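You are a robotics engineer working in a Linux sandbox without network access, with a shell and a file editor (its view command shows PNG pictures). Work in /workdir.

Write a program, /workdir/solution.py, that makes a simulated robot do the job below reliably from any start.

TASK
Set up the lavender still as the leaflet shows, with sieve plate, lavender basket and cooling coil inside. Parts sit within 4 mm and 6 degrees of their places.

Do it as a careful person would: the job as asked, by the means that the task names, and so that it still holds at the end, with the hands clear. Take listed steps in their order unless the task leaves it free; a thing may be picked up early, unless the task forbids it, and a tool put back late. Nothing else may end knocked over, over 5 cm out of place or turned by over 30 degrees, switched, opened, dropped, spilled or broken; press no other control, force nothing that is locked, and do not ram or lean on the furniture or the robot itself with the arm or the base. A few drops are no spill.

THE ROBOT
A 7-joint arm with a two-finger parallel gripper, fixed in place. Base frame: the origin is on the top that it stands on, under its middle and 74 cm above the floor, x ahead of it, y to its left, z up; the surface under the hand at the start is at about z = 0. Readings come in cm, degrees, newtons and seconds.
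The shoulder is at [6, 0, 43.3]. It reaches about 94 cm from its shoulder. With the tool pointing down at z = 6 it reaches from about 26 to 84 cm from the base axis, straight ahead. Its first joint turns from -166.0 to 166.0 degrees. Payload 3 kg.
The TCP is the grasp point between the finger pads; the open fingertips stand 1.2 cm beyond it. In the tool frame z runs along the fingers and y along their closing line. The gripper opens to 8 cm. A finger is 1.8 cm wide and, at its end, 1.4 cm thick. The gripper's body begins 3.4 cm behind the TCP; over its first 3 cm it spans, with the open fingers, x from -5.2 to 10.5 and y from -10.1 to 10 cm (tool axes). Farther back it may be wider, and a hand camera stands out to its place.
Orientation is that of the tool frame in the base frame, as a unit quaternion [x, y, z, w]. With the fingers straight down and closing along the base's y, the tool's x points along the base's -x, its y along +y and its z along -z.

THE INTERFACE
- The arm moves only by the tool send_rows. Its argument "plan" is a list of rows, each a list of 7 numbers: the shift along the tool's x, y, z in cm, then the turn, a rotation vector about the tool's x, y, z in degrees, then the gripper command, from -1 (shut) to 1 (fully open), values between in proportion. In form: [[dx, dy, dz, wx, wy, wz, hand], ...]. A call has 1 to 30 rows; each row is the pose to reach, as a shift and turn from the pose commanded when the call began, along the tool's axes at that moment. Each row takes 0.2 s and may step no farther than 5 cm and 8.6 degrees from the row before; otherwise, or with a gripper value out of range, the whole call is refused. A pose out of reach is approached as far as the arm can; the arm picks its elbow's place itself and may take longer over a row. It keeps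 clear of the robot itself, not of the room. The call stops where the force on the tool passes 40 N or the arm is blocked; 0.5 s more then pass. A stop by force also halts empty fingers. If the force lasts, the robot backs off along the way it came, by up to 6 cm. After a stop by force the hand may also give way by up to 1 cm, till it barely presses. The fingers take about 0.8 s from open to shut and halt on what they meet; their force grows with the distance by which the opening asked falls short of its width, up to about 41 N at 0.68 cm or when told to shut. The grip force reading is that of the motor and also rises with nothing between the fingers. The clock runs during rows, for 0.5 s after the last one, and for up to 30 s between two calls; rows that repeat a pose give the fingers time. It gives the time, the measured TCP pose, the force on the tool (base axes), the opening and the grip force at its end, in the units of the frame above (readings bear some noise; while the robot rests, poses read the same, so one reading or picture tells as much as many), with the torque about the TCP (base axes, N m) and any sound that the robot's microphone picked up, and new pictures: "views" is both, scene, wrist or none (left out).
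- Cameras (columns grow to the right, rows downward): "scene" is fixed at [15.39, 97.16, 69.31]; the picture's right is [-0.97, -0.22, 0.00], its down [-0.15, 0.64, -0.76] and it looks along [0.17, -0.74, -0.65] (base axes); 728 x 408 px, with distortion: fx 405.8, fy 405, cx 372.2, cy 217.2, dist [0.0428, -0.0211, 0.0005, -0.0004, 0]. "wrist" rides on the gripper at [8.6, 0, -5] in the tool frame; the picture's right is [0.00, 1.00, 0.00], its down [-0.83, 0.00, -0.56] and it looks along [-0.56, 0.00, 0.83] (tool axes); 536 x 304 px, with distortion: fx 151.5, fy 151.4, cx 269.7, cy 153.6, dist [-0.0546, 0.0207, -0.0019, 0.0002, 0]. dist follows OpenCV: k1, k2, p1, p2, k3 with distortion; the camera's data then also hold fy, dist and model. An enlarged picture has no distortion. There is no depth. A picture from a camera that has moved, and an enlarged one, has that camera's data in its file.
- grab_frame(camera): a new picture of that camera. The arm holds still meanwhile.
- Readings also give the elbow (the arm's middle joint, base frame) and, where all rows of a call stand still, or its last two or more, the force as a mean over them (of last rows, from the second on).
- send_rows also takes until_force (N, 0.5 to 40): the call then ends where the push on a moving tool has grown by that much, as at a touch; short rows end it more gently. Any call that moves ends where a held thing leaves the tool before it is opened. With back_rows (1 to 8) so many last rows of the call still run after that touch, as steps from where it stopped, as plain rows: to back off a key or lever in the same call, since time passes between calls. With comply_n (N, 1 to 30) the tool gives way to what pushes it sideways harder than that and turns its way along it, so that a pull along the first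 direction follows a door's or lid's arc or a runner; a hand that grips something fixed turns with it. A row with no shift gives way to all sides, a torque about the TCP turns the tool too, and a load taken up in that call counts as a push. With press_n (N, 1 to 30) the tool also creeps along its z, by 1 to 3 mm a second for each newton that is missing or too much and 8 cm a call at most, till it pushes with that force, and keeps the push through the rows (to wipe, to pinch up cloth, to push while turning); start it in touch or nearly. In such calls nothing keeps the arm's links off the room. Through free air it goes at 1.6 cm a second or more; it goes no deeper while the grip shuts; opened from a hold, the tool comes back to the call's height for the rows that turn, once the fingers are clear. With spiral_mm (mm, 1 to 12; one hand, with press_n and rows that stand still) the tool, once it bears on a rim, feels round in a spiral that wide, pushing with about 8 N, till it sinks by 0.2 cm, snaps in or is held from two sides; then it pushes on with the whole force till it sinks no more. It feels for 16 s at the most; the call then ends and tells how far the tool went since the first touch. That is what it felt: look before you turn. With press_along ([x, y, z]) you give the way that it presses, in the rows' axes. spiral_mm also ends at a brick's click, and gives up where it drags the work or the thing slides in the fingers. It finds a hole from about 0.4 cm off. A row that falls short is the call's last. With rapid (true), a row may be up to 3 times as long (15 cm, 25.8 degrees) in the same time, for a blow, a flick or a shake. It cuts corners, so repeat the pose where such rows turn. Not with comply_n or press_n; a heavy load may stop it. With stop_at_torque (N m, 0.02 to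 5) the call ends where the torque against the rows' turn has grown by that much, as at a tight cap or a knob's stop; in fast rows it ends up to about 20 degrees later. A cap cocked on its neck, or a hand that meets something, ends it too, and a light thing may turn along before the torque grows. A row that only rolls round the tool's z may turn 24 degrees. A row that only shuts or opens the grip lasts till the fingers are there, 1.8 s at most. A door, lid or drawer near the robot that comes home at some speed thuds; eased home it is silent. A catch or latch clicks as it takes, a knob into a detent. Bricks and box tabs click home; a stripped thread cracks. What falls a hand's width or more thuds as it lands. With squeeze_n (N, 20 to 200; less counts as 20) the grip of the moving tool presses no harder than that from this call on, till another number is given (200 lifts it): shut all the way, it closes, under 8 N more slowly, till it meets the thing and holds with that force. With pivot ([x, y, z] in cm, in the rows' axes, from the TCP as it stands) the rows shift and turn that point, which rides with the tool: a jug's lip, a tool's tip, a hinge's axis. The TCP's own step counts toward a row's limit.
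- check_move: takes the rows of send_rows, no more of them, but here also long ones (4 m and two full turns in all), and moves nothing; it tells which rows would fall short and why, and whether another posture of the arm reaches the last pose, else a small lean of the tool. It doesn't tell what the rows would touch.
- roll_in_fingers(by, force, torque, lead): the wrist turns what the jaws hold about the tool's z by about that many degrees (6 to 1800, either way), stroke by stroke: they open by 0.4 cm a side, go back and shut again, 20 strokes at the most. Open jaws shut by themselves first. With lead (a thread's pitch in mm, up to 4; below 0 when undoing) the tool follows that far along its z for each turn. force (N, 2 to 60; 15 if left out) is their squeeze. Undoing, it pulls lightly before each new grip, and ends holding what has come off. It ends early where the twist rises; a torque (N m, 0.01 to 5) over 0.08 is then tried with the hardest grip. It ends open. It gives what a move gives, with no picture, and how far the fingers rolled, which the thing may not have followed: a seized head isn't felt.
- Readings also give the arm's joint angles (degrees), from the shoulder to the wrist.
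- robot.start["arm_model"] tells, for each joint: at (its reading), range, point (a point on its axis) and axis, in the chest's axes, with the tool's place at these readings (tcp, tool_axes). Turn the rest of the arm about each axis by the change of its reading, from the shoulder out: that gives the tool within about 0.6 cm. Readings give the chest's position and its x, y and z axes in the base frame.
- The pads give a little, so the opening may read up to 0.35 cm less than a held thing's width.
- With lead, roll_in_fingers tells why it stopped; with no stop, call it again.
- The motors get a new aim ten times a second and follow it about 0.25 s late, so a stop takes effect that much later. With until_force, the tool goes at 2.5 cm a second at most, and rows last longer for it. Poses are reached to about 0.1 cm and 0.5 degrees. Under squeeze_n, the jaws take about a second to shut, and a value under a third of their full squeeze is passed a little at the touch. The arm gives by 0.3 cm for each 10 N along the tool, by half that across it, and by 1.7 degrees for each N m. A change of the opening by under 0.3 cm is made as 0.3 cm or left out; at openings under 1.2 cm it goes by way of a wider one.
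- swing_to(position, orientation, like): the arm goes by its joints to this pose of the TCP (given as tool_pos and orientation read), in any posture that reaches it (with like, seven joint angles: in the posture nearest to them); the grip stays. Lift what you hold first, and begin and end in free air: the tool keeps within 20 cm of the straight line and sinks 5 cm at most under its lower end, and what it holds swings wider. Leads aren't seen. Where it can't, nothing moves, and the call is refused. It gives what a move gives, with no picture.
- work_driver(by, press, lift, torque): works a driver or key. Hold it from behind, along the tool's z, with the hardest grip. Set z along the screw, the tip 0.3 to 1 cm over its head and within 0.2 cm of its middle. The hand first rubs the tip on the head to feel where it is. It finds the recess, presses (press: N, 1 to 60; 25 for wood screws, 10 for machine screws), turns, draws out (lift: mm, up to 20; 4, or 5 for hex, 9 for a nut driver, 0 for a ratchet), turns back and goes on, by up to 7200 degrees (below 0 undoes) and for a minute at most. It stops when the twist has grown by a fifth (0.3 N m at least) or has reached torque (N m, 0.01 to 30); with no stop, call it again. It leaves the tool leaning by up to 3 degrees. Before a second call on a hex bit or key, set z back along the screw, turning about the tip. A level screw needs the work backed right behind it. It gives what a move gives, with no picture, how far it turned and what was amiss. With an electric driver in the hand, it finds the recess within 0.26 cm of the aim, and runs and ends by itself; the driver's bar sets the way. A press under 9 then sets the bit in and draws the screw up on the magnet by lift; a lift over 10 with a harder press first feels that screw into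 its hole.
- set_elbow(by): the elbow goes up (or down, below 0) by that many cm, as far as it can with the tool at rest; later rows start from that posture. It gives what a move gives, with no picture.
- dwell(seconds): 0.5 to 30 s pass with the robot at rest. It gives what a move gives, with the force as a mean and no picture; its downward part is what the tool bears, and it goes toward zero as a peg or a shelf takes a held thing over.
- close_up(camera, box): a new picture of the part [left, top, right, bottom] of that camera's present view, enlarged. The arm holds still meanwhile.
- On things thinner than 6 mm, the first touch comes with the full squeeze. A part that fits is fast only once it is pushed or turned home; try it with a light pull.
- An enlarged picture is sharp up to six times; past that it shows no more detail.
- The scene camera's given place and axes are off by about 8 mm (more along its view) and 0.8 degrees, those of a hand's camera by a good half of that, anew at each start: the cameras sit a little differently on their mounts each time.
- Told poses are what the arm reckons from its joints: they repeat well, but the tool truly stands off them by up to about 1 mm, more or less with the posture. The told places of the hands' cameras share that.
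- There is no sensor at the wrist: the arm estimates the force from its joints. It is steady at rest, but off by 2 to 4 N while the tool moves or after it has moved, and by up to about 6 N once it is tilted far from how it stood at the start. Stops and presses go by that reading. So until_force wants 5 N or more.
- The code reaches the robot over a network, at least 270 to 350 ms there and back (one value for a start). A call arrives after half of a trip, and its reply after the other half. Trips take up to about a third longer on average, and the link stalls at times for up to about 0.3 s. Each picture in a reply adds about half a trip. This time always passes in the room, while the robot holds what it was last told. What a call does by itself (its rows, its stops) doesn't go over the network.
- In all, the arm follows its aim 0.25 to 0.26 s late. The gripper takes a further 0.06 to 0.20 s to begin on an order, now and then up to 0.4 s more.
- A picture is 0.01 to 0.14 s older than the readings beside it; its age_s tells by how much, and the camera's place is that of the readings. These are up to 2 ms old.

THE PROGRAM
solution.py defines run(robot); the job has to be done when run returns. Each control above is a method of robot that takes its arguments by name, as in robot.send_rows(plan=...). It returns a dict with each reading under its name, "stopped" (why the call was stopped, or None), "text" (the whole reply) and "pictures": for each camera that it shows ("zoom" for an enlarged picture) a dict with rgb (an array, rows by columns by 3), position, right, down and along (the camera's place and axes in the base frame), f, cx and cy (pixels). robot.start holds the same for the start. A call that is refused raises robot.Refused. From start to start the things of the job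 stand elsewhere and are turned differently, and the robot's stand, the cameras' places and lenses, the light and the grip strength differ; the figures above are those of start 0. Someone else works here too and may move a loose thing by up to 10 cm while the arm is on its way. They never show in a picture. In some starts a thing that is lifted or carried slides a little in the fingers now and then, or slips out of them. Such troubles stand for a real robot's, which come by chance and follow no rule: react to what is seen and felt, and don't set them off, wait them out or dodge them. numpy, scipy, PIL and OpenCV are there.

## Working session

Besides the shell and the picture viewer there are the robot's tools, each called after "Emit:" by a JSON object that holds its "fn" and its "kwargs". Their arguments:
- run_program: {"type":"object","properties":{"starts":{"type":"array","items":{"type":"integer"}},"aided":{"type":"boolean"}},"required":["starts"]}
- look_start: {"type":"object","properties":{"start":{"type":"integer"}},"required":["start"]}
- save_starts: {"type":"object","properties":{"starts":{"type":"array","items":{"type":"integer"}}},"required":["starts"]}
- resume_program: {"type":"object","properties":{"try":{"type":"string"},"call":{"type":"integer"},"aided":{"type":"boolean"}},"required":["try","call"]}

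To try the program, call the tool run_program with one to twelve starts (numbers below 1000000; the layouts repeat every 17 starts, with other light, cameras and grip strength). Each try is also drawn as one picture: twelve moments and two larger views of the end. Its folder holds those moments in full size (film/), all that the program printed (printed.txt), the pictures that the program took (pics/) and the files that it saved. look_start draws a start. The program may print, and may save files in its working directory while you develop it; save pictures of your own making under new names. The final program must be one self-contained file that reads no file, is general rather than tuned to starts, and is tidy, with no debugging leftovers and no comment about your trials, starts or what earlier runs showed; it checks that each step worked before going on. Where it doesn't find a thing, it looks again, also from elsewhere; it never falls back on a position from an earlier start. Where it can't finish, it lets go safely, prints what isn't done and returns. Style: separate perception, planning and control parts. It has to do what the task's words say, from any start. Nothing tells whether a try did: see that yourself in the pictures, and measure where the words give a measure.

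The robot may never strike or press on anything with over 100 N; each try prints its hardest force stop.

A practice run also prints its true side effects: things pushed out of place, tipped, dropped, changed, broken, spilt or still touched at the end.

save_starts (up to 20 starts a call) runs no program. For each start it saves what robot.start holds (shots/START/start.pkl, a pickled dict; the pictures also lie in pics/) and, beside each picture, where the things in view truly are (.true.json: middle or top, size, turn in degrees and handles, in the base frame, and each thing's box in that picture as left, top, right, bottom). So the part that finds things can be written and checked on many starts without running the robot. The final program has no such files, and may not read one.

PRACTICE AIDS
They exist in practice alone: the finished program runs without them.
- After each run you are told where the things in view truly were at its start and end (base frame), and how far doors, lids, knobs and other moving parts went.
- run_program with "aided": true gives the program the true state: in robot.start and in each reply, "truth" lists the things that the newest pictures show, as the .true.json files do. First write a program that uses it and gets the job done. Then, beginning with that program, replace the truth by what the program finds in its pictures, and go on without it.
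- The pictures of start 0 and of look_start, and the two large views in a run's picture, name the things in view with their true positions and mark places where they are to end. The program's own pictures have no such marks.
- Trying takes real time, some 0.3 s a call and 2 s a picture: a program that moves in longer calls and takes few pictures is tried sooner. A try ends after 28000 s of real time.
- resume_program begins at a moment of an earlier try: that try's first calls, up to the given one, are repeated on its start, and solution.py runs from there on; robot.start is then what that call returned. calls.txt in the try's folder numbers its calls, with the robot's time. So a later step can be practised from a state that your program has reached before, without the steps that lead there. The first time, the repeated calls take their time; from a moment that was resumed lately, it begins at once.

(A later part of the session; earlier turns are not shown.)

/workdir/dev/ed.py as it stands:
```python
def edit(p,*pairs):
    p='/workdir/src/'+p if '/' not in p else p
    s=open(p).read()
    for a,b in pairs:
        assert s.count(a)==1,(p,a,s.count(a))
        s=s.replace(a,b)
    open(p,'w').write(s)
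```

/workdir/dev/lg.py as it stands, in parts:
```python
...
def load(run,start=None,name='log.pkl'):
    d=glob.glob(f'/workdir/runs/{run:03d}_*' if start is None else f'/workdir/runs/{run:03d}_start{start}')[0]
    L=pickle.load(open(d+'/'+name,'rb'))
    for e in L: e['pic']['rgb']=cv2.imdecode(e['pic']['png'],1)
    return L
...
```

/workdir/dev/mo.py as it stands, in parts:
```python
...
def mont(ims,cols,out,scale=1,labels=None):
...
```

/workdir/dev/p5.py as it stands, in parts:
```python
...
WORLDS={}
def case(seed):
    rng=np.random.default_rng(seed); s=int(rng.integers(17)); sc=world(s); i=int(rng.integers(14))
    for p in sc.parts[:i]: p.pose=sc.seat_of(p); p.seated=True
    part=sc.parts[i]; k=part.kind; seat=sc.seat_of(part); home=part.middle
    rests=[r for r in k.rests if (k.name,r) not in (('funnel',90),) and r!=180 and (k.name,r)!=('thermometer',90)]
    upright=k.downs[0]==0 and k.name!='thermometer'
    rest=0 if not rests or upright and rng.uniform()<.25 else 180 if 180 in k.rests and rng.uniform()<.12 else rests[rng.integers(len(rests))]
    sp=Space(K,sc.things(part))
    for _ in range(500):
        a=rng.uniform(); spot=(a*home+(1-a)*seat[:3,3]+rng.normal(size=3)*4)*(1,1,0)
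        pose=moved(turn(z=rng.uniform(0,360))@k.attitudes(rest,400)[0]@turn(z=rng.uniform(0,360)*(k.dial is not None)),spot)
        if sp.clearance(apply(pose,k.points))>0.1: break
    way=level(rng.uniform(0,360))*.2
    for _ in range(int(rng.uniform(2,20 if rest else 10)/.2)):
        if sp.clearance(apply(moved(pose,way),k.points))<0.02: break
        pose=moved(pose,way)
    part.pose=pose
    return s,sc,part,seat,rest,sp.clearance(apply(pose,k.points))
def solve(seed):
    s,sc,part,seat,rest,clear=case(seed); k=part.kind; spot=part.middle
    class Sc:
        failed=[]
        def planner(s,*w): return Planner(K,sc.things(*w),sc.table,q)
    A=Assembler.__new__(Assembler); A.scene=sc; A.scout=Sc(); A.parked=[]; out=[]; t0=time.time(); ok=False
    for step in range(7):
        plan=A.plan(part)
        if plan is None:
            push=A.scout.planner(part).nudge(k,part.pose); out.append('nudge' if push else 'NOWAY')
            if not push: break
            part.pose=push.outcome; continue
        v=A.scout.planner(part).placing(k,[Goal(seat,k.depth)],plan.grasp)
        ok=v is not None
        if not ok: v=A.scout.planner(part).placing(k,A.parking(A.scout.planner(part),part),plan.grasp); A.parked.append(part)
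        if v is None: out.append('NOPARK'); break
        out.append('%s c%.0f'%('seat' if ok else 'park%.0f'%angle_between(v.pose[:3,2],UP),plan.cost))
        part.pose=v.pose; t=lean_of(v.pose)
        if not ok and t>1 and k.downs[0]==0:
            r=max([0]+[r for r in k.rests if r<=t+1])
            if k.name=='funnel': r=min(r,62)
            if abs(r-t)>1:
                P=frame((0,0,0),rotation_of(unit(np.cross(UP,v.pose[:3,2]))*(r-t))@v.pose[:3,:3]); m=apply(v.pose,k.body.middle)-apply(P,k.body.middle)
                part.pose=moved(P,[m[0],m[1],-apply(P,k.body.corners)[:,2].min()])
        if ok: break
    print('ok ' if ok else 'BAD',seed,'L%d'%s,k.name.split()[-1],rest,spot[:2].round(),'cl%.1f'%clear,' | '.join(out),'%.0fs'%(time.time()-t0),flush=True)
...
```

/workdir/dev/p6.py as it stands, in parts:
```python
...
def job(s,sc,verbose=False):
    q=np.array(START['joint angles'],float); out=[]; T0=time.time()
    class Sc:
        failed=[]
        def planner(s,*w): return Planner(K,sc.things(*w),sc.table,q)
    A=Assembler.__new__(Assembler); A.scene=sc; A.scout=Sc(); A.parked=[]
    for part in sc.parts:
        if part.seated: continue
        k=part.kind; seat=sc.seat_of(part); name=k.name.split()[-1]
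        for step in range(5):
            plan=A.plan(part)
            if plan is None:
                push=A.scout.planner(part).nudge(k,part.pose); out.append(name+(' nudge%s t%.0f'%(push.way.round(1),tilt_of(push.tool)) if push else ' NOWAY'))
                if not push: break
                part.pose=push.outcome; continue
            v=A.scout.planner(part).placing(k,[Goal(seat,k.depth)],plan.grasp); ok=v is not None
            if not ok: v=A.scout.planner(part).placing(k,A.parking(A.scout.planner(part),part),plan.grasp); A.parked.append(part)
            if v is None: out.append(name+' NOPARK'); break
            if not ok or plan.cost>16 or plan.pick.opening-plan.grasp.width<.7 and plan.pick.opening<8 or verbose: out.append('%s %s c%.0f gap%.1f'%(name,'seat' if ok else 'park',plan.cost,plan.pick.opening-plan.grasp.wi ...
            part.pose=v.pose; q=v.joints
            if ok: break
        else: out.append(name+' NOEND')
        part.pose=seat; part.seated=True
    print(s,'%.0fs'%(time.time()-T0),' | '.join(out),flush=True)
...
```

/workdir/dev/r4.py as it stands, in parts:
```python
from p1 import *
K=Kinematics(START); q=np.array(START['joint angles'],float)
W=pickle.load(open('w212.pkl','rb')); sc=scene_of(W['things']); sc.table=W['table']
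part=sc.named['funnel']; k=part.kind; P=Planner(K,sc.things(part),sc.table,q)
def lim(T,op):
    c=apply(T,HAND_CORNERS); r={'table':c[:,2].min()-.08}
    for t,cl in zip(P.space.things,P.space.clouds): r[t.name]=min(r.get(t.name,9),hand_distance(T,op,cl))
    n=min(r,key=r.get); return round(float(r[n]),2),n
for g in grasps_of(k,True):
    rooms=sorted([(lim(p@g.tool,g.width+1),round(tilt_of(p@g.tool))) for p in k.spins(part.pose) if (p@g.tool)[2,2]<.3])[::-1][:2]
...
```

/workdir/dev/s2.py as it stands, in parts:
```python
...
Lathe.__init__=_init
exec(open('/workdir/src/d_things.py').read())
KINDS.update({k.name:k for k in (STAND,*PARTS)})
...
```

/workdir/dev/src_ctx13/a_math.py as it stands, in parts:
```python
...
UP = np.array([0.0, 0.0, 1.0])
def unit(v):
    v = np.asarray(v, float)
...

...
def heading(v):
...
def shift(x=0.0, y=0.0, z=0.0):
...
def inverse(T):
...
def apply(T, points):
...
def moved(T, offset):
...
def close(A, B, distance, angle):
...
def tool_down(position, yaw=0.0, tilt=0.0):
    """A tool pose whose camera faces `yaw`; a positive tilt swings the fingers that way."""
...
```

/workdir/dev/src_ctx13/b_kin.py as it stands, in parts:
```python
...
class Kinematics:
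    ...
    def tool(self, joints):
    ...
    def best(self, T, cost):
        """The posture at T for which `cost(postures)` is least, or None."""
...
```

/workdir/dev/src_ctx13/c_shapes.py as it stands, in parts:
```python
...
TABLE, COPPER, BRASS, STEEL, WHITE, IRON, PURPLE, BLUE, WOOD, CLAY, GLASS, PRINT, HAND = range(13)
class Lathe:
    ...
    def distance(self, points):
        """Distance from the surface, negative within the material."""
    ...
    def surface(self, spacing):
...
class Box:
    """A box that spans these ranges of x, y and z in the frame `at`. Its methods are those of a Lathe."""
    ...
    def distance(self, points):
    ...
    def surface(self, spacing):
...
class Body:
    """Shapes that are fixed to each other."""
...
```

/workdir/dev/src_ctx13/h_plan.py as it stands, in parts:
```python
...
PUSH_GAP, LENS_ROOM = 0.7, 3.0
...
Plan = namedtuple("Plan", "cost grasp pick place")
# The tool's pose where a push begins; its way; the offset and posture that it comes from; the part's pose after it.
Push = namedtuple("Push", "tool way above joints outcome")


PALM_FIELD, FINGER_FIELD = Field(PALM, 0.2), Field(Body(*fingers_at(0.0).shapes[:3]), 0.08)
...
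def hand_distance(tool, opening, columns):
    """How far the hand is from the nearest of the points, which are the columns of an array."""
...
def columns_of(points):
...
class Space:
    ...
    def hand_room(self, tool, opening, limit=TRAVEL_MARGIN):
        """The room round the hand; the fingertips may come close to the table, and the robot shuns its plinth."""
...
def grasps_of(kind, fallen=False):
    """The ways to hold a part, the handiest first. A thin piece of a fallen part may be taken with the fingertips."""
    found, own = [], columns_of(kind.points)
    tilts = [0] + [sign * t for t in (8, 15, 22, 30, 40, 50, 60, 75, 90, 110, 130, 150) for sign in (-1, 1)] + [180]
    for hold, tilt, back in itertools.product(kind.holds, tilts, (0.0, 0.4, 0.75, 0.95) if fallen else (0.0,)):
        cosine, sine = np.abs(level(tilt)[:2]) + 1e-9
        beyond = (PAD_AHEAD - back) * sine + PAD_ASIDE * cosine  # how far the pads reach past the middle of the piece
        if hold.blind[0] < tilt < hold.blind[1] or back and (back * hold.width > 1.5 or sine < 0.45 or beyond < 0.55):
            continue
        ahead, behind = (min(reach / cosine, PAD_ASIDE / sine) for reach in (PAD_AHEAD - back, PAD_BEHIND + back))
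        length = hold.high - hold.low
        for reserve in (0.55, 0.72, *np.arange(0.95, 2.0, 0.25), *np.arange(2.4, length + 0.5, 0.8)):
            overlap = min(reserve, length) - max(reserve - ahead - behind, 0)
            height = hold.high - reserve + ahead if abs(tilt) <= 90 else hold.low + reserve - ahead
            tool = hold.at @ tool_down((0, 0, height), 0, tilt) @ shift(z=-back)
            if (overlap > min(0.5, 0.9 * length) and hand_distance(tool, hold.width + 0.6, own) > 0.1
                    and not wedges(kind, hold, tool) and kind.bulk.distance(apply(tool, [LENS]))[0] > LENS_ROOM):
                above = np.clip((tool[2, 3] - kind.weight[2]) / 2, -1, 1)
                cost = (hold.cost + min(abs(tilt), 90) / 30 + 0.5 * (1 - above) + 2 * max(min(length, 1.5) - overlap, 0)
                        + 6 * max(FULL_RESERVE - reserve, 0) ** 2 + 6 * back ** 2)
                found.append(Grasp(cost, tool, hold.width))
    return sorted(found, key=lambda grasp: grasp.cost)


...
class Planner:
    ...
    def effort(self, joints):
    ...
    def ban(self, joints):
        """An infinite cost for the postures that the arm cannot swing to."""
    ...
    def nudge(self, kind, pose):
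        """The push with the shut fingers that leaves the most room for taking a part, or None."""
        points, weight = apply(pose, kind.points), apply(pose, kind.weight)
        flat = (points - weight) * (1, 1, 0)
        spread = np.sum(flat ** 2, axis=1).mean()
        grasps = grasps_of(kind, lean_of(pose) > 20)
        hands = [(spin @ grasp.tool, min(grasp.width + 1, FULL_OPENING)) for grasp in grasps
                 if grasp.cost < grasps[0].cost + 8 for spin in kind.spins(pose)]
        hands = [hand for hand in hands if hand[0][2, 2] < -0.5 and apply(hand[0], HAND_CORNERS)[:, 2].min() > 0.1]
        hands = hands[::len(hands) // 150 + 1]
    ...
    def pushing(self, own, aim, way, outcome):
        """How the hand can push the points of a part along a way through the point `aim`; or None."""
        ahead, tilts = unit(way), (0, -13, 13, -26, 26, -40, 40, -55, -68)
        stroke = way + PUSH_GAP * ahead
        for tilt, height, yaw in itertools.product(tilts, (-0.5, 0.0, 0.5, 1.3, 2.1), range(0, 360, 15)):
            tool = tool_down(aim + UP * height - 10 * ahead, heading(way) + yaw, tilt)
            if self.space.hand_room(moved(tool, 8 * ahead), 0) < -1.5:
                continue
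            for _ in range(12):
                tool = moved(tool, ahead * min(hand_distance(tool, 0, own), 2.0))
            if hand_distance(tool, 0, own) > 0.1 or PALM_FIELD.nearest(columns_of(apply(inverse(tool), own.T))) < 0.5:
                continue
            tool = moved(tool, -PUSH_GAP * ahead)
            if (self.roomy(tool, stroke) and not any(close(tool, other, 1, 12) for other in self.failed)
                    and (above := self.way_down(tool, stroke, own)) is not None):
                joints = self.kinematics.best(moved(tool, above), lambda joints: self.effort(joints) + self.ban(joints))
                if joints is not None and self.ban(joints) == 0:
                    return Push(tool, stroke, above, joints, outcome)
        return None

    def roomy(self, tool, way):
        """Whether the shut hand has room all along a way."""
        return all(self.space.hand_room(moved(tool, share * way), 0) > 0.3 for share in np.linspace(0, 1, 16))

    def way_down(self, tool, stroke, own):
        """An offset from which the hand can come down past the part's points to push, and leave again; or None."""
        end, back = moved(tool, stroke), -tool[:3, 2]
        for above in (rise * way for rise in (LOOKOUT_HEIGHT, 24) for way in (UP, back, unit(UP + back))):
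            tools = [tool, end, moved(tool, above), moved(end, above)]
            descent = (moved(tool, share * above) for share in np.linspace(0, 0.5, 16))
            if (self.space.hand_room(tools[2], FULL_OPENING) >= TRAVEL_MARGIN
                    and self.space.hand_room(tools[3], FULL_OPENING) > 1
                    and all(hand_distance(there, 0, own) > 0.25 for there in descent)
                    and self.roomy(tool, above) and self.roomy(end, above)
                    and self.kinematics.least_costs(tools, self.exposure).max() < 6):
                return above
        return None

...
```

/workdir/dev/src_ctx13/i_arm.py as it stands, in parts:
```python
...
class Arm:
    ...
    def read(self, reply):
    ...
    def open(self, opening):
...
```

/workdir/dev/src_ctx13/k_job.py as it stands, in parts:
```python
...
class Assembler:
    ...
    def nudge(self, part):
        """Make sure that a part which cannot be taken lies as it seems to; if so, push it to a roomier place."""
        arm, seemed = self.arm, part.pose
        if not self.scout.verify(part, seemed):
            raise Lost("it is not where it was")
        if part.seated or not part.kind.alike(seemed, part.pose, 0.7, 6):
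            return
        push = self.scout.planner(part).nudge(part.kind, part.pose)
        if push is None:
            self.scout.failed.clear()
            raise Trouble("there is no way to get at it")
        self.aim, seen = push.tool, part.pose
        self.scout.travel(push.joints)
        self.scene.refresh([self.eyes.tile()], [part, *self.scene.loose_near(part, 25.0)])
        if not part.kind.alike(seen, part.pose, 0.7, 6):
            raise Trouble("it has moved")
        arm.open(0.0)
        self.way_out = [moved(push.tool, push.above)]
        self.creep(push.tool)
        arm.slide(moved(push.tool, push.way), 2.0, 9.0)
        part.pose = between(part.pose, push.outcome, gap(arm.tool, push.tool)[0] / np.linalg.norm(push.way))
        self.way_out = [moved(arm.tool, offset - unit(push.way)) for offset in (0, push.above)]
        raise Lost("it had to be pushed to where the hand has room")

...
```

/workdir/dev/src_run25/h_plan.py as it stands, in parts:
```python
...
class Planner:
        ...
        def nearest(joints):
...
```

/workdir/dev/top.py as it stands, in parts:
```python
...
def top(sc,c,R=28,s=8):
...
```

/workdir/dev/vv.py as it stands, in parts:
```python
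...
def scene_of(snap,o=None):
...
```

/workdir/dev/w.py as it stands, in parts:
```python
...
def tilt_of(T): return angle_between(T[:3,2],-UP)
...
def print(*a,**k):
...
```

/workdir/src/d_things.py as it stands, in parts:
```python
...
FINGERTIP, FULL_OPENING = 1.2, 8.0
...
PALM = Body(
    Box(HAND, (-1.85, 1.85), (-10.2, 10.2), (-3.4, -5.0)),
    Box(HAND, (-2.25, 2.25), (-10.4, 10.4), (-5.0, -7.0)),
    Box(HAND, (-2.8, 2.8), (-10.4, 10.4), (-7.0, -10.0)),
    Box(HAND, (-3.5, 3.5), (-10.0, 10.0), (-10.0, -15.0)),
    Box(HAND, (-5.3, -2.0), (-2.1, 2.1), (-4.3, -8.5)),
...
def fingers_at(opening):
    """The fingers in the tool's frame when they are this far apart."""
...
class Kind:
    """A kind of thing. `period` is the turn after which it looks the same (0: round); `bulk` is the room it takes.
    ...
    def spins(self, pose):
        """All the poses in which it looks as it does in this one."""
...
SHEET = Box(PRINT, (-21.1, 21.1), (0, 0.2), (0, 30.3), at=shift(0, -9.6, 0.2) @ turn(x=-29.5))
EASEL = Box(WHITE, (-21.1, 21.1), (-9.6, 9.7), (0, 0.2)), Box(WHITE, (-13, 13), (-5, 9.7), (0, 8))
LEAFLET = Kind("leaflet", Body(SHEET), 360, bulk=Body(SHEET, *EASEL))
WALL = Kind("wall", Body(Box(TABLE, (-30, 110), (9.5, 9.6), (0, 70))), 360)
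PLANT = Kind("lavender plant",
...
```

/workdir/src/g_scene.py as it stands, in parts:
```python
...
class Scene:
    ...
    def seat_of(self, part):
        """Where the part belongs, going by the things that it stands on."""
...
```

```bash
cd /workdir/dev && python3 - <<'EOF'
from ed import edit
edit('d_things.py',
('''EASEL = Box(WHITE, (-21.1, 21.1), (-9.6, 9.7), (0, 0.2)), Box(WHITE, (-13, 13), (-5, 9.7), (0, 8))
LEAFLET = Kind("leaflet", Body(SHEET), 360, bulk=Body(SHEET, *EASEL))
''','''LEAFLET = Kind("leaflet", Body(SHEET), 360, bulk=Body(SHEET, Box(WHITE, (-13, 13), (-5, 9.7), (0, 8))))
'''))
EOF
OMP_NUM_THREADS=1 python3 r4.py | head -30;  OMP_NUM_THREADS=1 python3 r3.py | tail
```

```text
c3.3 w4.0 [0.  0.  3.4] t110 [((-0.4, 'leaflet'), 47), ((-0.45, 'leaflet'), 48)]
c3.3 w4.0 [0.   0.   2.53] t75 [((-0.32, 'leaflet'), 14), ((-0.7, 'leaflet'), 12)]
c3.4 w4.0 [0.   0.   3.65] t110 [((-0.43, 'leaflet'), 48), ((-0.52, 'leaflet'), 47)]
c3.4 w4.0 [0.   0.   2.75] t90 [((-0.32, 'leaflet'), 27), ((-0.49, 'leaflet'), 28)]
c3.4 w4.0 [0.   0.   2.75] t90 [((-0.1, 'leaflet'), 27), ((-0.4, 'leaflet'), 28)]
c3.9 w4.0 [0.  0.  2.5] t90 [((-0.37, 'leaflet'), 28), ((-0.4, 'leaflet'), 27)]
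c3.9 w4.0 [0.  0.  2.5] t90 [((-0.1, 'leaflet'), 27), ((-0.34, 'table'), 28)]
c4.0 w4.0 [0. 0. 3.] t90 [((-0.26, 'leaflet'), 27), ((-0.5, 'leaflet'), 28)]
c4.0 w4.0 [0. 0. 3.] t90 [((-0.1, 'leaflet'), 27), ((-0.6, 'leaflet'), 28)]
c5.4 w4.0 [0.   0.   3.25] t90 [((-0.4, 'leaflet'), 27), ((-0.71, 'leaflet'), 28)]
c5.4 w4.0 [0.   0.   3.25] t90 [((-0.1, 'leaflet'), 27), ((-0.8, 'leaflet'), 32)]
c5.5 w4.0 [0.  0.  2.9] t110 [((-0.4, 'leaflet'), 47), ((-0.51, 'leaflet'), 48)]
c7.6 w4.0 [0.  0.  3.5] t90 [((-0.4, 'leaflet'), 27), ((-0.67, 'table'), 32)]
c7.6 w4.0 [0.  0.  3.5] t90 [((-0.1, 'leaflet'), 27), ((-1.2, 'wall'), 29)]
c7.8 w4.0 [0.   0.   2.65] t110 [((-0.4, 'leaflet'), 47), ((-0.62, 'leaflet'), 48)]
c8.4 w1.5 [0.4 0.  0.3] t90 [((-0.42, 'table'), 27), ((-0.98, 'table'), 28)]
c8.4 w1.5 [-0.4  0.   0.3] t90 [((-0.42, 'table'), 27), ((-0.98, 'table'), 28)]
c10.7 w4.0 [0.   0.   3.73] t90 [((-0.4, 'leaflet'), 27), ((-0.57, 'table'), 32)]
c10.7 w4.0 [0.   0.   3.73] t90 [((-0.1, 'leaflet'), 27), ((-1.2, 'wall'), 29)]
c11.0 w4.0 [0.   0.   2.42] t110 [((-0.4, 'leaflet'), 47), ((-0.73, 'leaflet'), 48)]
c12.7 w1.5 [0.7  0.   0.14] t110 [((-0.22, 'table'), 47), ((-0.79, 'table'), 48)]
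c13.4 w4.0 [0.  0.  3.9] t90 [((-0.4, 'leaflet'), 27), ((-0.49, 'table'), 32)]
c13.4 w4.0 [0.  0.  3.9] t90 [((-0.1, 'leaflet'), 27), ((-1.2, 'wall'), 29)]
c13.8 w4.0 [0.   0.   2.25] t110 [((-0.4, 'leaflet'), 47), ((-0.68, 'leaflet'), 48)]
c15.4 w1.5 [ 0.7   0.   -0.11] t110 [((-0.33, 'table'), 47), ((-0.9, 'table'), 48)]
c18.5 w1.5 [ 0.7   0.   -0.34] t110 [((-0.43, 'table'), 47), ((-1.0, 'table'), 48)]
in leaflet frame [23.34 -1.81  1.69] clear 2.0
39 [(0, array([ 12., -43.,   1.])), (8, array([56.,  0.,  1.])), (8, array([49.,  8.,  1.])), (11, array([56.,  0.,  2.])), (11, array([49.,  8.,  2.])), (14, array([56.,  0.,  3.])), (14, array([49.,  8.,  3.]))]
245
```

```bash
cd /workdir/dev && cat >> r4.py <<'EOF'
print('-----')
leaf=[t for t in sc.others if t.kind is LEAFLET][0]; pts=apply(leaf.pose,leaf.kind.bulk.surface(.3))
for g in grasps_of(k,True):
    for p in k.spins(part.pose):
        T=p@g.tool
        if lim(T,g.width+1)[0]>-.15 and T[2,2]<.3:
            own=apply(inverse(T),pts); d=np.minimum(PALM.distance(own),fingers_at(g.width+1).distance(own)); i=d.argmin()
            print(g.tool[:3,3],d[i].round(2),own[i],apply(inverse(leaf.pose),pts[i]),'tcp',apply(inverse(leaf.pose),T[:3,3]),'axes',(inverse(leaf.pose)@T)[:3,0],(inverse(leaf.pose)@T)[:3,2])
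EOF
OMP_NUM_THREADS=1 python3 r4.py | sed -n '/-----/,$p'
```

```text
-----
[0.   0.   2.75] -0.2 [-5.04  1.9  -6.84] [21.1  -3.52 10.55] tcp [22.49 -1.81  2.12] axes [ 0.89 -0.   -0.45] [-0.45 -0.03 -0.89]
[0.  0.  2.5] -0.06 [-5.18  2.04 -6.61] [21.1  -3.66 10.28] tcp [22.71 -1.81  2.01] axes [ 0.89 -0.   -0.45] [-0.45 -0.03 -0.89]
[0. 0. 3.] -0.34 [-4.91  1.76 -7.08] [21.1  -3.37 10.81] tcp [22.27 -1.81  2.23] axes [ 0.89 -0.   -0.45] [-0.45 -0.03 -0.89]
[0.   0.   3.25] -0.48 [-4.78  1.62 -7.32] [21.1  -3.22 11.07] tcp [22.04 -1.81  2.34] axes [ 0.89 -0.   -0.45] [-0.45 -0.03 -0.89]
[0.  0.  3.5] -0.62 [-4.65  1.48 -7.55] [21.1  -3.07 11.33] tcp [21.82 -1.81  2.46] axes [ 0.89 -0.   -0.45] [-0.45 -0.03 -0.89]
[0.   0.   3.73] -0.71 [-4.54  1.34 -7.79] [21.1  -2.93 11.59] tcp [21.62 -1.81  2.56] axes [ 0.89 -0.   -0.45] [-0.45 -0.03 -0.89]
[0.  0.  3.9] -0.71 [-4.37  1.34 -7.79] [21.1  -2.93 11.59] tcp [21.46 -1.81  2.64] axes [ 0.89 -0.   -0.45] [-0.45 -0.03 -0.89]
```

```bash
cd /workdir/dev && python3 - <<'EOF'
s=open('p5.py').read()
s=s.replace("def case(seed):\n","""def case(seed):
    if seed==9212:
        W=pickle.load(open('w212.pkl','rb')); sc=scene_of(W['things']); sc.table=W['table']; part=sc.named['funnel']
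        return 8,sc,part,sc.seat_of(part),62,0.0
""")
open('p5.py','w').write(s)
EOF
export OMP_NUM_THREADS=1; (python3 p5.py -r 9212 6 52 82 148 150 158 180 184 > /tmp/a.txt &  python3 p5.py -r 39 41 51 55 63 97 101 147 179 > /tmp/b.txt; wait); cat /tmp/a.txt /tmp/b.txt
```

```text
BAD 9212 L8 funnel 62 [ 58. -25.] cl0.0 nudge | NOWAY 29s
BAD 6 L7 flask 109 [11. -9.] cl0.1 NOWAY 20s
BAD 52 L16 funnel 62 [  6. -13.] cl0.1 NOWAY 23s
BAD 82 L12 thermometer 45 [63. 28.] cl2.0 NOWAY 26s
BAD 148 L1 funnel 62 [ 13. -81.] cl2.0 nudge | NOWAY 20s
ok  150 L8 burner 90 [16. 15.] cl2.0 nudge | nudge | park90 c20 | park25 c8 | seat c7 58s
BAD 158 L7 thermometer 45 [ 11. -11.] cl2.0 NOWAY 25s
BAD 180 L4 funnel 62 [ 38. -15.] cl0.1 NOWAY 9s
BAD 184 L6 burner 90 [ 8. 21.] cl2.0 NOWAY 15s
ok  39 L16 flask 90 [ 10. -33.] cl0.1 nudge | nudge | park15 c7 | seat c6 57s
ok  41 L11 thermometer 45 [ 26. -10.] cl0.1 nudge | seat c6 15s
ok  51 L6 thermometer 45 [ 53. -21.] cl2.0 nudge | park45 c23 | seat c16 26s
BAD 55 L16 coil 86 [ 10. -11.] cl0.2 nudge | NOWAY 93s
BAD 63 L7 flask 109 [  7. -13.] cl0.2 NOWAY 18s
ok  97 L2 ring 0 [20.  2.] cl1.7 nudge | seat c14 28s
BAD 101 L5 thermometer 45 [ 40. -50.] cl2.0 NOWAY 25s
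BAD 147 L0 thermometer 45 [ 54. -31.] cl2.0 NOWAY 24s
BAD 179 L16 neck 90 [ 23. -52.] cl0.1 nudge | nudge | NOWAY 19s
```

```bash
cd /workdir/dev && cat > n4.py <<'EOF'
from p5 import *
from top import top
ims=[]
for seed in map(int,sys.argv[1:]):
    s,sc,part,seat,rest,clear=case(seed); im=top(sc,part.middle,22,9); cv2.circle(im,(198,198),6,(0,0,255),1); ims.append(im)
mont(ims,3,'/workdir/v/a.png',1,sys.argv[1:])
EOF
python3 n4.py 9212 82 180 101 147 179 148 55 184
```

```text
(no output)
```

View /workdir/v/a.png

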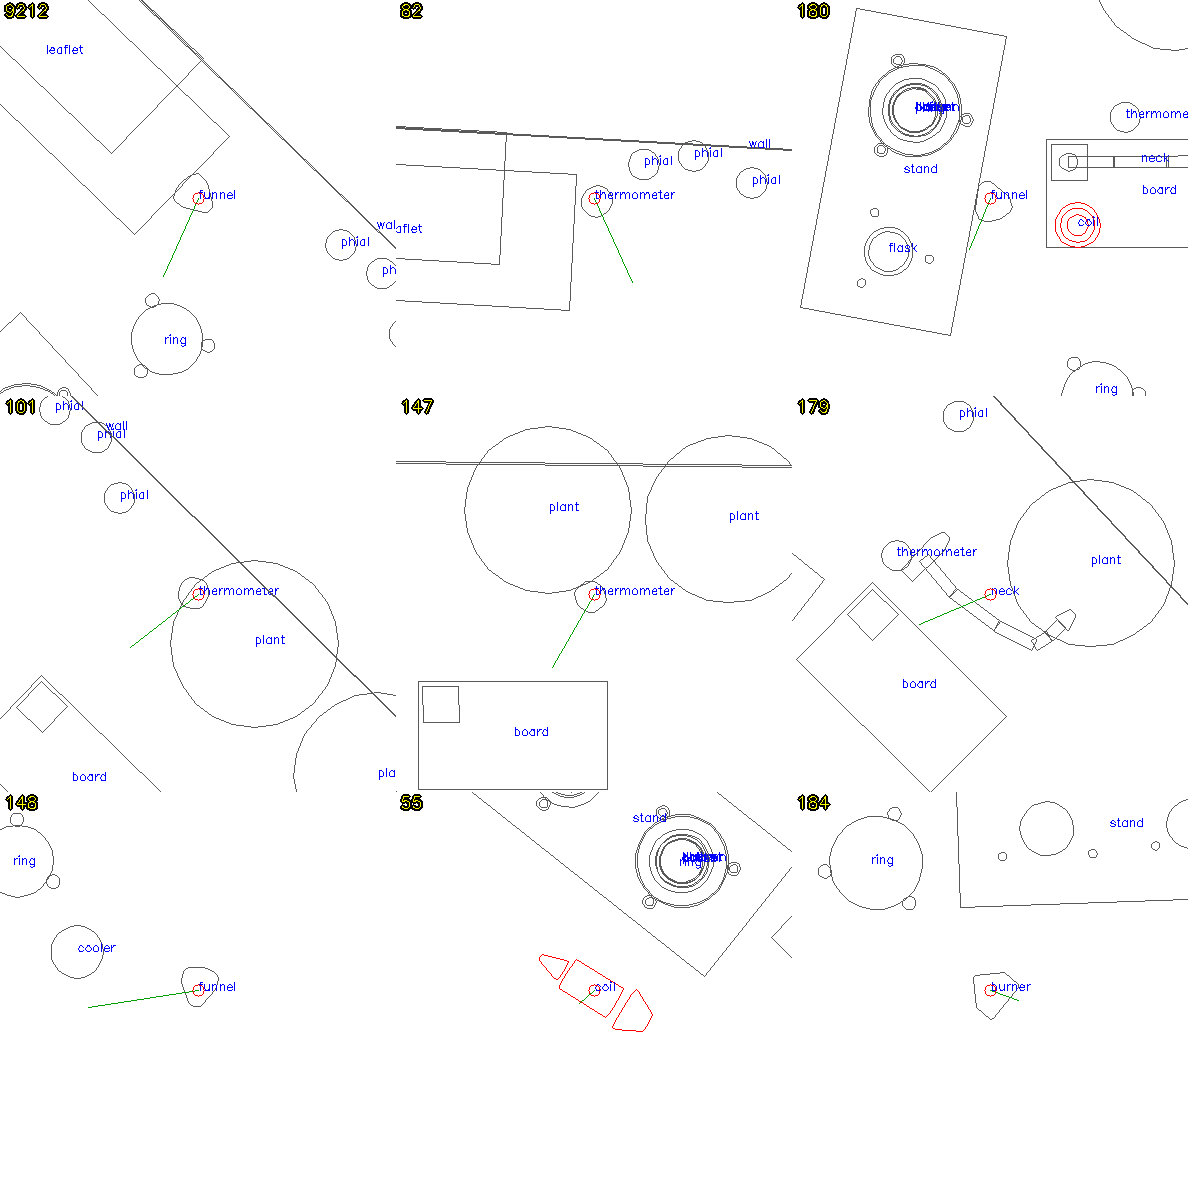

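```bash
cd /workdir/dev && python3 - <<'EOF'
from ed import edit
edit('h_plan.py',
('''    tilts = [0] + [sign * t for t in (8, 15, 22, 30, 40, 50, 60, 75, 90, 110, 130, 150) for sign in (-1, 1)] + [180]
''','''    steps = (8, 15, 22, 30, 40, 50, 60, 75, 90, 110, 130, 150) + (68, 82, 97, 103, 120, 140, 165) * fallen
    tilts = [0] + [sign * step for step in steps for sign in (-1, 1)] + [180]
'''))
EOF
export OMP_NUM_THREADS=1; (python3 p5.py -r 9212 82 148 180 > /tmp/a.txt &  python3 p5.py -r 101 147 179 > /tmp/b.txt; wait); cat /tmp/a.txt /tmp/b.txt; python3 r4.py | head -30
```

```text
BAD 9212 L8 funnel 62 [ 58. -25.] cl0.0 NOWAY 19s
BAD 82 L12 thermometer 45 [63. 28.] cl2.0 NOWAY 33s
BAD 148 L1 funnel 62 [ 13. -81.] cl2.0 nudge | NOWAY 28s
BAD 180 L4 funnel 62 [ 38. -15.] cl0.1 NOWAY 12s
BAD 101 L5 thermometer 45 [ 40. -50.] cl2.0 NOWAY 35s
BAD 147 L0 thermometer 45 [ 54. -31.] cl2.0 NOWAY 31s
BAD 179 L16 neck 90 [ 23. -52.] cl0.1 nudge | nudge | NOWAY 23s
c3.2 w4.0 [0.   0.   2.76] t82 [((-0.4, 'leaflet'), 20), ((-0.4, 'leaflet'), 19)]
c3.2 w4.0 [0.   0.   2.76] t82 [((-0.1, 'leaflet'), 19), ((-1.1, 'leaflet'), 26)]
c3.2 w4.0 [0.   0.   3.57] t120 [((0.01, 'leaflet'), 57), ((-0.05, 'table'), 57)]
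c3.2 w4.0 [0.   0.   3.44] t97 [((-0.4, 'leaflet'), 34), ((-0.72, 'table'), 38)]
c3.2 w4.0 [0.   0.   3.44] t97 [((-0.1, 'leaflet'), 34), ((-0.2, 'leaflet'), 35)]
c3.3 w4.0 [0.   0.   3.43] t103 [((-0.22, 'table'), 40), ((-0.39, 'table'), 41)]
c3.3 w4.0 [0.  0.  3.4] t110 [((-0.4, 'leaflet'), 47), ((-0.45, 'leaflet'), 48)]
c3.3 w4.0 [0.   0.   3.32] t120 [((0.07, 'table'), 57), ((-0.17, 'table'), 57)]
c3.3 w4.0 [0.   0.   2.53] t75 [((-0.32, 'leaflet'), 14), ((-0.7, 'leaflet'), 12)]
c3.4 w4.0 [0.   0.   3.65] t110 [((-0.43, 'leaflet'), 48), ((-0.52, 'leaflet'), 47)]
c3.4 w4.0 [0.   0.   2.75] t90 [((-0.32, 'leaflet'), 27), ((-0.49, 'leaflet'), 28)]
c3.4 w4.0 [0.   0.   2.75] t90 [((-0.1, 'leaflet'), 27), ((-0.4, 'leaflet'), 28)]
c3.5 w4.0 [0.   0.   3.68] t103 [((-0.4, 'leaflet'), 41), ((-0.57, 'leaflet'), 40)]
c3.5 w4.0 [0.   0.   3.68] t103 [((-0.1, 'table'), 40), ((-0.27, 'table'), 41)]
c3.6 w4.0 [0.   0.   3.69] t97 [((-0.4, 'leaflet'), 34), ((-0.6, 'table'), 38)]
c3.6 w4.0 [0.   0.   3.69] t97 [((-0.1, 'leaflet'), 34), ((-0.6, 'leaflet'), 35)]
c3.6 w4.0 [0.   0.   2.51] t82 [((-0.29, 'leaflet'), 20), ((-0.29, 'leaflet'), 19)]
c3.6 w4.0 [0.   0.   2.51] t82 [((-0.1, 'leaflet'), 19), ((-1.08, 'table'), 26)]
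c3.8 w4.0 [0.   0.   3.01] t82 [((-0.4, 'leaflet'), 19), ((-0.52, 'leaflet'), 20)]
c3.8 w4.0 [0.   0.   3.01] t82 [((-0.1, 'leaflet'), 19), ((-1.1, 'leaflet'), 26)]
c3.9 w4.0 [0.  0.  2.5] t90 [((-0.37, 'leaflet'), 28), ((-0.4, 'leaflet'), 27)]
c3.9 w4.0 [0.  0.  2.5] t90 [((-0.1, 'leaflet'), 27), ((-0.34, 'table'), 28)]
c4.0 w4.0 [0.   0.   3.19] t97 [((-0.4, 'leaflet'), 34), ((-0.83, 'table'), 38)]
c4.0 w4.0 [0.   0.   3.19] t97 [((0.0, 'leaflet'), 34), ((-0.05, 'table'), 35)]
c4.0 w4.0 [0.   0.   3.18] t103 [((-0.4, 'leaflet'), 40), ((-0.63, 'leaflet'), 41)]
c4.0 w4.0 [0.   0.   3.18] t103 [((-0.33, 'table'), 40), ((-0.5, 'table'), 41)]
c4.0 w4.0 [0.   0.   3.07] t120 [((-0.05, 'table'), 57), ((-0.28, 'table'), 57)]
c4.0 w4.0 [0. 0. 3.] t90 [((-0.26, 'leaflet'), 27), ((-0.5, 'leaflet'), 28)]
c4.0 w4.0 [0. 0. 3.] t90 [((-0.1, 'leaflet'), 27), ((-0.6, 'leaflet'), 28)]
c5.1 w4.0 [0.   0.   3.26] t82 [((-0.4, 'leaflet'), 19), ((-0.63, 'leaflet'), 20)]Exception ignored on flushing sys.stdout:
BrokenPipeError: [Errno 32] Broken pipe
```

```bash
cd /workdir/dev && cp src_ctx13/h_plan.py ../src/h_plan.py && python3 - <<'EOF'
from ed import edit
edit('h_plan.py',
('''# The tool's pose where a push begins; its way; the offset and posture that it comes from; the part's pose after it.
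Push = namedtuple("Push", "tool way above joints outcome")
''','''# The hand where a push begins; its way; the offset and posture that it comes from; the part's pose after it.
Push = namedtuple("Push", "tool opening way above joints outcome")
'''),
('''        """The push with the shut fingers that leaves the most room for taking a part, or None."""''',
 '''        """The push with the fingers that leaves the most room for taking a part, or None."""'''),
('''        """How the hand can push the points of a part along a way through the point `aim`; or None."""
        ahead, tilts = unit(way), (0, -13, 13, -26, 26, -40, 40, -55, -68)
        stroke = way + PUSH_GAP * ahead
        for tilt, height, yaw in itertools.product(tilts, (-0.5, 0.0, 0.5, 1.3, 2.1), range(0, 360, 15)):
            tool = tool_down(aim + UP * height - 10 * ahead, heading(way) + yaw, tilt)
            if self.space.hand_room(moved(tool, 8 * ahead), 0) < -1.5:
                continue
            for _ in range(12):
                tool = moved(tool, ahead * min(hand_distance(tool, 0, own), 2.0))
            if hand_distance(tool, 0, own) > 0.1 or PALM_FIELD.nearest(columns_of(apply(inverse(tool), own.T))) < 0.5:
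                continue
            tool = moved(tool, -PUSH_GAP * ahead)
            if (self.roomy(tool, stroke) and not any(close(tool, other, 1, 12) for other in self.failed)
                    and (above := self.way_down(tool, stroke, own)) is not None):
                joints = self.kinematics.best(moved(tool, above), lambda joints: self.effort(joints) + self.ban(joints))
                if joints is not None and self.ban(joints) == 0:
                    return Push(tool, stroke, above, joints, outcome)
        return None

    def roomy(self, tool, way):
        """Whether the shut hand has room all along a way."""
        return all(self.space.hand_room(moved(tool, share * way), 0) > 0.3 for share in np.linspace(0, 1, 16))

    def way_down(self, tool, stroke, own):
''','''        """How the shut hand, or one finger of the open hand, can push a part's points along a way through `aim`."""
        ahead, tilts = unit(way), (0, -13, 13, -26, 26, -40, 40, -55, -68)
        stroke, behind = way + PUSH_GAP * ahead, aim + ahead * (np.min((own.T - aim) @ ahead) - 2.0)
        for tilt, side, height, yaw in itertools.product(tilts, (0, 1, -1), (-0.5, 0, 0.5, 1.3, 2.1), range(0, 360, 15)):
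            opening = abs(side) * FULL_OPENING
            tool = tool_down(behind + UP * height, heading(way) + yaw, tilt) @ shift(y=side * (opening / 2 + 0.7))
            if hand_distance(tool, opening, own) < 0.2 or self.space.hand_room(moved(tool, ahead), opening) < -1.5:
                continue
            for _ in range(8):
                tool = moved(tool, ahead * min(hand_distance(tool, opening, own), 2.0))
            palm = PALM_FIELD.nearest(columns_of(apply(inverse(tool), own.T)))
            if hand_distance(tool, opening, own) > 0.1 or palm < 0.5:
                continue
            tool = moved(tool, -PUSH_GAP * ahead)
            if (self.roomy(tool, opening, stroke) and not any(close(tool, other, 1, 12) for other in self.failed)
                    and (above := self.way_down(tool, opening, stroke, own)) is not None):
                joints = self.kinematics.best(moved(tool, above), lambda joints: self.effort(joints) + self.ban(joints))
                if joints is not None and self.ban(joints) == 0:
                    return Push(tool, opening, stroke, above, joints, outcome)
        return None

    def roomy(self, tool, opening, way):
        """Whether the hand has room all along a way."""
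        return all(self.space.hand_room(moved(tool, share * way), opening) > 0.3 for share in np.linspace(0, 1, 16))

    def way_down(self, tool, opening, stroke, own):
'''),
('''                    and all(hand_distance(there, 0, own) > 0.25 for there in descent)
                    and self.roomy(tool, above) and self.roomy(end, above)''','''                    and all(hand_distance(there, opening, own) > 0.25 for there in descent)
                    and self.roomy(tool, opening, above) and self.roomy(end, opening, above)'''))
edit('k_job.py',('''        arm.open(0.0)
        self.way_out = [moved(push.tool''','''        arm.open(push.opening)
        self.way_out = [moved(push.tool'''))
edit('./p5.py',("out.append('nudge' if push else 'NOWAY')","out.append('nudge%s o%d t%.0f'%(push.way[:2].round(),push.opening,tilt_of(push.tool)) if push else 'NOWAY')"))
EOF
export OMP_NUM_THREADS=1; (python3 p5.py -r 9212 82 148 180 184 > /tmp/a.txt &  python3 p5.py -r 101 147 179 55 > /tmp/b.txt; wait); cat /tmp/a.txt /tmp/b.txt
```

```text
ok  9212 L8 funnel 62 [ 58. -25.] cl0.0 nudge[-11.  -6.] o8 t26 | park0 c4 | seat c7 21s
BAD 82 L12 thermometer 45 [63. 28.] cl2.0 NOWAY 47s
BAD 148 L1 funnel 62 [ 13. -81.] cl2.0 nudge[4. 0.] o8 t0 | NOWAY 16s
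BAD 180 L4 funnel 62 [ 38. -15.] cl0.1 NOWAY 14s
BAD 184 L6 burner 90 [ 8. 21.] cl2.0 NOWAY 29s
BAD 101 L5 thermometer 45 [ 40. -50.] cl2.0 NOWAY 50s
ok  147 L0 thermometer 45 [ 54. -31.] cl2.0 nudge[-3. 12.] o8 t26 | seat c17 16s
BAD 179 L16 neck 90 [ 23. -52.] cl0.1 nudge[-3.  3.] o8 t13 | nudge[-1.  2.] o0 t40 | NOWAY 21s
BAD 55 L16 coil 86 [ 10. -11.] cl0.2 nudge[ 3. -1.] o8 t40 | NOWAY 114s
```

```bash
cd /workdir/dev && python3 - <<'EOF'
from ed import edit
edit('h_plan.py',
('''        ahead, tilts = unit(way), (0, -13, 13, -26, 26, -40, 40, -55, -68)
''','''        ahead, tilts, heights = unit(way), (0, -13, 13, -26, 26, -40, 40, -55, -68), (-0.5, 0.0, 0.5, 1.3, 2.1)
'''),
('''        for tilt, side, height, yaw in itertools.product(tilts, (0, 1, -1), (-0.5, 0, 0.5, 1.3, 2.1), range(0, 360, 15)):
''','''        for side, tilt, height, yaw in itertools.product((0, 1, -1), tilts, heights, range(0, 360, 15)):
'''))
edit('./p6.py',("' nudge%s t%.0f'%(push.way.round(1),tilt_of(push.tool))","' nudge%s o%d t%.0f at%s'%(push.way.round(1),push.opening,tilt_of(push.tool),push.tool[:3,3].round(1))"))
EOF
export OMP_NUM_THREADS=1; (timeout 560 python3 p6.py 3 0 1 2 4 5 6 7 8 > /tmp/a.txt &  timeout 560 python3 p6.py 12 9 10 11 13 14 15 16 > /tmp/b.txt; wait); cat /tmp/a.txt /tmp/b.txt; grep -h NUDGE ../runs/0[23]*/log.txt | cut -c1-150
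```

```text
3 121s coil nudge[0.  4.2 0. ] o0 t26 at[ 57.6 -10.3   3.6]
0 101s burner park c5 gap2.0 | coil park c8 gap2.0
1 95s 
2 97s flask park c4 gap2.0 | funnel park c25 gap1.0 | coil park c6 gap1.0
4 48s 
5 73s flask park c4 gap2.0
12 90s coil nudge[2.5 9.4 0. ] o8 t13 at[ 46.4 -12.9   4.4] | coil park c8 gap2.0
9 142s burner park c4 gap2.0
10 153s flask park c4 gap2.0
11 97s 
 383  581s  NUDGE (array([58.4 , -9.54,  4.48]), array([-1.09,  4.06,  0.  ]), 25.99999999999999) 2s
 397  568s  NUDGE (array([46.15, -7.06,  3.64]), array([1.85, 3.2 , 0.  ]), 7.016709298534876e-15) 8s
 341  794s  NUDGE None 24s
 351  841s  NUDGE None 25s
 388  911s  NUDGE (array([58.43, -9.54,  4.54]), array([-1.09,  4.06,  0.  ]), 25.99999999999999) 4s
1001 1967s  NUDGE None 34s
 846 1698s  NUDGE None 0s
 854 1715s  NUDGE None 0s
 862 1732s  NUDGE None 0s
 870 1749s  NUDGE None 0s
 878 1767s  NUDGE None 0s
 450  693s  NUDGE (array([47.46, -9.08,  3.65]), array([0.96, 3.57, 0.  ]), 7.016709298534876e-15) 9s
 477  737s  NUDGE (array([47.56,  2.05,  3.59]), array([2.97, 2.97, 0.  ]), 13.000000000000012) 7s
 386  881s  NUDGE (array([58.44, -9.62,  4.54]), array([-1.09,  4.06,  0.  ]), 25.99999999999999) 5s
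 458  695s  NUDGE None 18s
 468  740s  NUDGE None 16s
 478  783s  NUDGE None 17s
 488  833s  NUDGE None 20s
 498  870s  NUDGE None 12s
 508  906s  NUDGE None 13s
 518  942s  NUDGE None 13s
 528  979s  NUDGE None 12s
 538 1017s  NUDGE None 13s
 548 1053s  NUDGE None 13s
 558 1089s  NUDGE None 13s
 568 1126s  NUDGE None 12s
 578 1162s  NUDGE None 13s
 588 1199s  NUDGE None 13s
 598 1236s  NUDGE None 13s
 608 1274s  NUDGE None 12s
 618 1310s  NUDGE None 12s
 628 1345s  NUDGE None 12s
 393  768s  NUDGE (array([46.19, -6.83,  2.83]), array([1.85, 3.2 , 0.  ]), 7.016709298534876e-15) 17s
 401  832s  NUDGE (array([57.58, -9.93,  3.69]), array([0. , 4.2, 0. ]), 13.000000000000014) 3s
```

```bash
cd /workdir && pgrep -af "python3 p" ; diff -r dev/src_ctx13 src; cat dev/cfg.py; cmp solution.py dev/final_b.py && echo "solution = final_b"
```

```text
diff -r dev/src_ctx13/d_things.py src/d_things.py
225c225
< HOLE_DEPTH = 2.0
---
> BOARDS, HOLE_DEPTH = (STAND, PARTS_BOARD), 2.0
227c227
< LEAFLET = Kind("leaflet", Body(SHEET), 360, bulk=Body(SHEET, Box(WHITE, (-21.1, 21.1), (-5, 9.7), (0, 8))))
---
> LEAFLET = Kind("leaflet", Body(SHEET), 360, bulk=Body(SHEET, Box(WHITE, (-13, 13), (-5, 9.7), (0, 8))))
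diff -r dev/src_ctx13/f_find.py src/f_find.py
25a26,30
> def doubtful(find):
>     """Whether a thing may have left its place. A board that is moved along its edges still fits there a little."""
>     return find.score < (0.4 if find.kind in BOARDS else FAINT)
> 
> 
108c113
<         if thing.kind in (STAND, PARTS_BOARD):
---
>         if thing.kind in BOARDS:
188c193
<             elif not (find.kind.on and thing.kind in (STAND, PARTS_BOARD)) and overlap(find, thing):
---
>             elif not (find.kind.on and thing.kind in BOARDS) and overlap(find, thing):
diff -r dev/src_ctx13/g_scene.py src/g_scene.py
113c113
<         """Correct the pose of a thing that has not moved; tells whether the views show it."""
---
>         """Correct the pose of a thing that has not moved; tells whether the views bear that out."""
117c117
<         return find.score > FAINT
---
>         return not doubtful(find)
123c123
<             if search.share_in_view(thing.kind, thing.pose) > 0.6:
---
>             if search.share_in_view(thing.kind, thing.pose) > (0.4 if thing.kind in BOARDS else 0.6):
125,126c125,126
<                 if find.score < FAINT:
<                     self.follow(views, thing)
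---
>                 if doubtful(find):
>                     self.follow(views, thing, 1.2 * find.score)
130,131c130,131
<     def follow(self, views, thing):
<         """Look for a thing round the place where it was; tells whether it is found."""
---
>     def follow(self, views, thing, least=0.0):
>         """Look for a thing round the place where it was; tells whether it is found, with this rating at least."""
133c133
<             if guess.score > telling(thing.kind):
---
>             if guess.score > max(telling(thing.kind), least):
diff -r dev/src_ctx13/h_plan.py src/h_plan.py
22,23c22,23
< # The tool's pose where a push begins; its way; the offset and posture that it comes from; the part's pose after it.
< Push = namedtuple("Push", "tool way above joints outcome")
---
> # The hand where a push begins; its way; the offset and posture that it comes from; the part's pose after it.
> Push = namedtuple("Push", "tool opening way above joints outcome")
305c305
<         """The push with the shut fingers that leaves the most room for taking a part, or None."""
---
>         """The push with the fingers that leaves the most room for taking a part, or None."""
339,344c339,345
<         """How the hand can push the points of a part along a way through the point `aim`; or None."""
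<         ahead, tilts = unit(way), (0, -13, 13, -26, 26, -40, 40, -55, -68)
<         stroke = way + PUSH_GAP * ahead
<         for tilt, height, yaw in itertools.product(tilts, (-0.5, 0.0, 0.5, 1.3, 2.1), range(0, 360, 15)):
<             tool = tool_down(aim + UP * height - 10 * ahead, heading(way) + yaw, tilt)
<             if self.space.hand_room(moved(tool, 8 * ahead), 0) < -1.5:
---
>         """How the shut hand, or one finger of the open hand, can push a part's points along a way through `aim`."""
>         ahead, tilts, heights = unit(way), (0, -13, 13, -26, 26, -40, 40, -55, -68), (-0.5, 0.0, 0.5, 1.3, 2.1)
>         stroke, behind = way + PUSH_GAP * ahead, aim + ahead * (np.min((own.T - aim) @ ahead) - 2.0)
>         for side, tilt, height, yaw in itertools.product((0, 1, -1), tilts, heights, range(0, 360, 15)):
>             opening = abs(side) * FULL_OPENING
>             tool = tool_down(behind + UP * height, heading(way) + yaw, tilt) @ shift(y=side * (opening / 2 + 0.7))
>             if hand_distance(tool, opening, own) < 0.2 or self.space.hand_room(moved(tool, ahead), opening) < -1.5:
346,348c347,350
<             for _ in range(12):
<                 tool = moved(tool, ahead * min(hand_distance(tool, 0, own), 2.0))
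<             if hand_distance(tool, 0, own) > 0.1 or PALM_FIELD.nearest(columns_of(apply(inverse(tool), own.T))) < 0.5:
---
>             for _ in range(8):
>                 tool = moved(tool, ahead * min(hand_distance(tool, opening, own), 2.0))
>             palm = PALM_FIELD.nearest(columns_of(apply(inverse(tool), own.T)))
>             if hand_distance(tool, opening, own) > 0.1 or palm < 0.5:
351,352c353,354
<             if (self.roomy(tool, stroke) and not any(close(tool, other, 1, 12) for other in self.failed)
<                     and (above := self.way_down(tool, stroke, own)) is not None):
---
>             if (self.roomy(tool, opening, stroke) and not any(close(tool, other, 1, 12) for other in self.failed)
>                     and (above := self.way_down(tool, opening, stroke, own)) is not None):
355c357
<                     return Push(tool, stroke, above, joints, outcome)
---
>                     return Push(tool, opening, stroke, above, joints, outcome)
358,360c360,362
<     def roomy(self, tool, way):
<         """Whether the shut hand has room all along a way."""
<         return all(self.space.hand_room(moved(tool, share * way), 0) > 0.3 for share in np.linspace(0, 1, 16))
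---
>     def roomy(self, tool, opening, way):
>         """Whether the hand has room all along a way."""
>         return all(self.space.hand_room(moved(tool, share * way), opening) > 0.3 for share in np.linspace(0, 1, 16))
362c364
<     def way_down(self, tool, stroke, own):
---
>     def way_down(self, tool, opening, stroke, own):
370,371c372,373
<                     and all(hand_distance(there, 0, own) > 0.25 for there in descent)
<                     and self.roomy(tool, above) and self.roomy(end, above)
---
>                     and all(hand_distance(there, opening, own) > 0.25 for there in descent)
>                     and self.roomy(tool, opening, above) and self.roomy(end, opening, above)
diff -r dev/src_ctx13/k_job.py src/k_job.py
145c145
<         arm.open(0.0)
---
>         arm.open(push.opening)
solution = final_b
```

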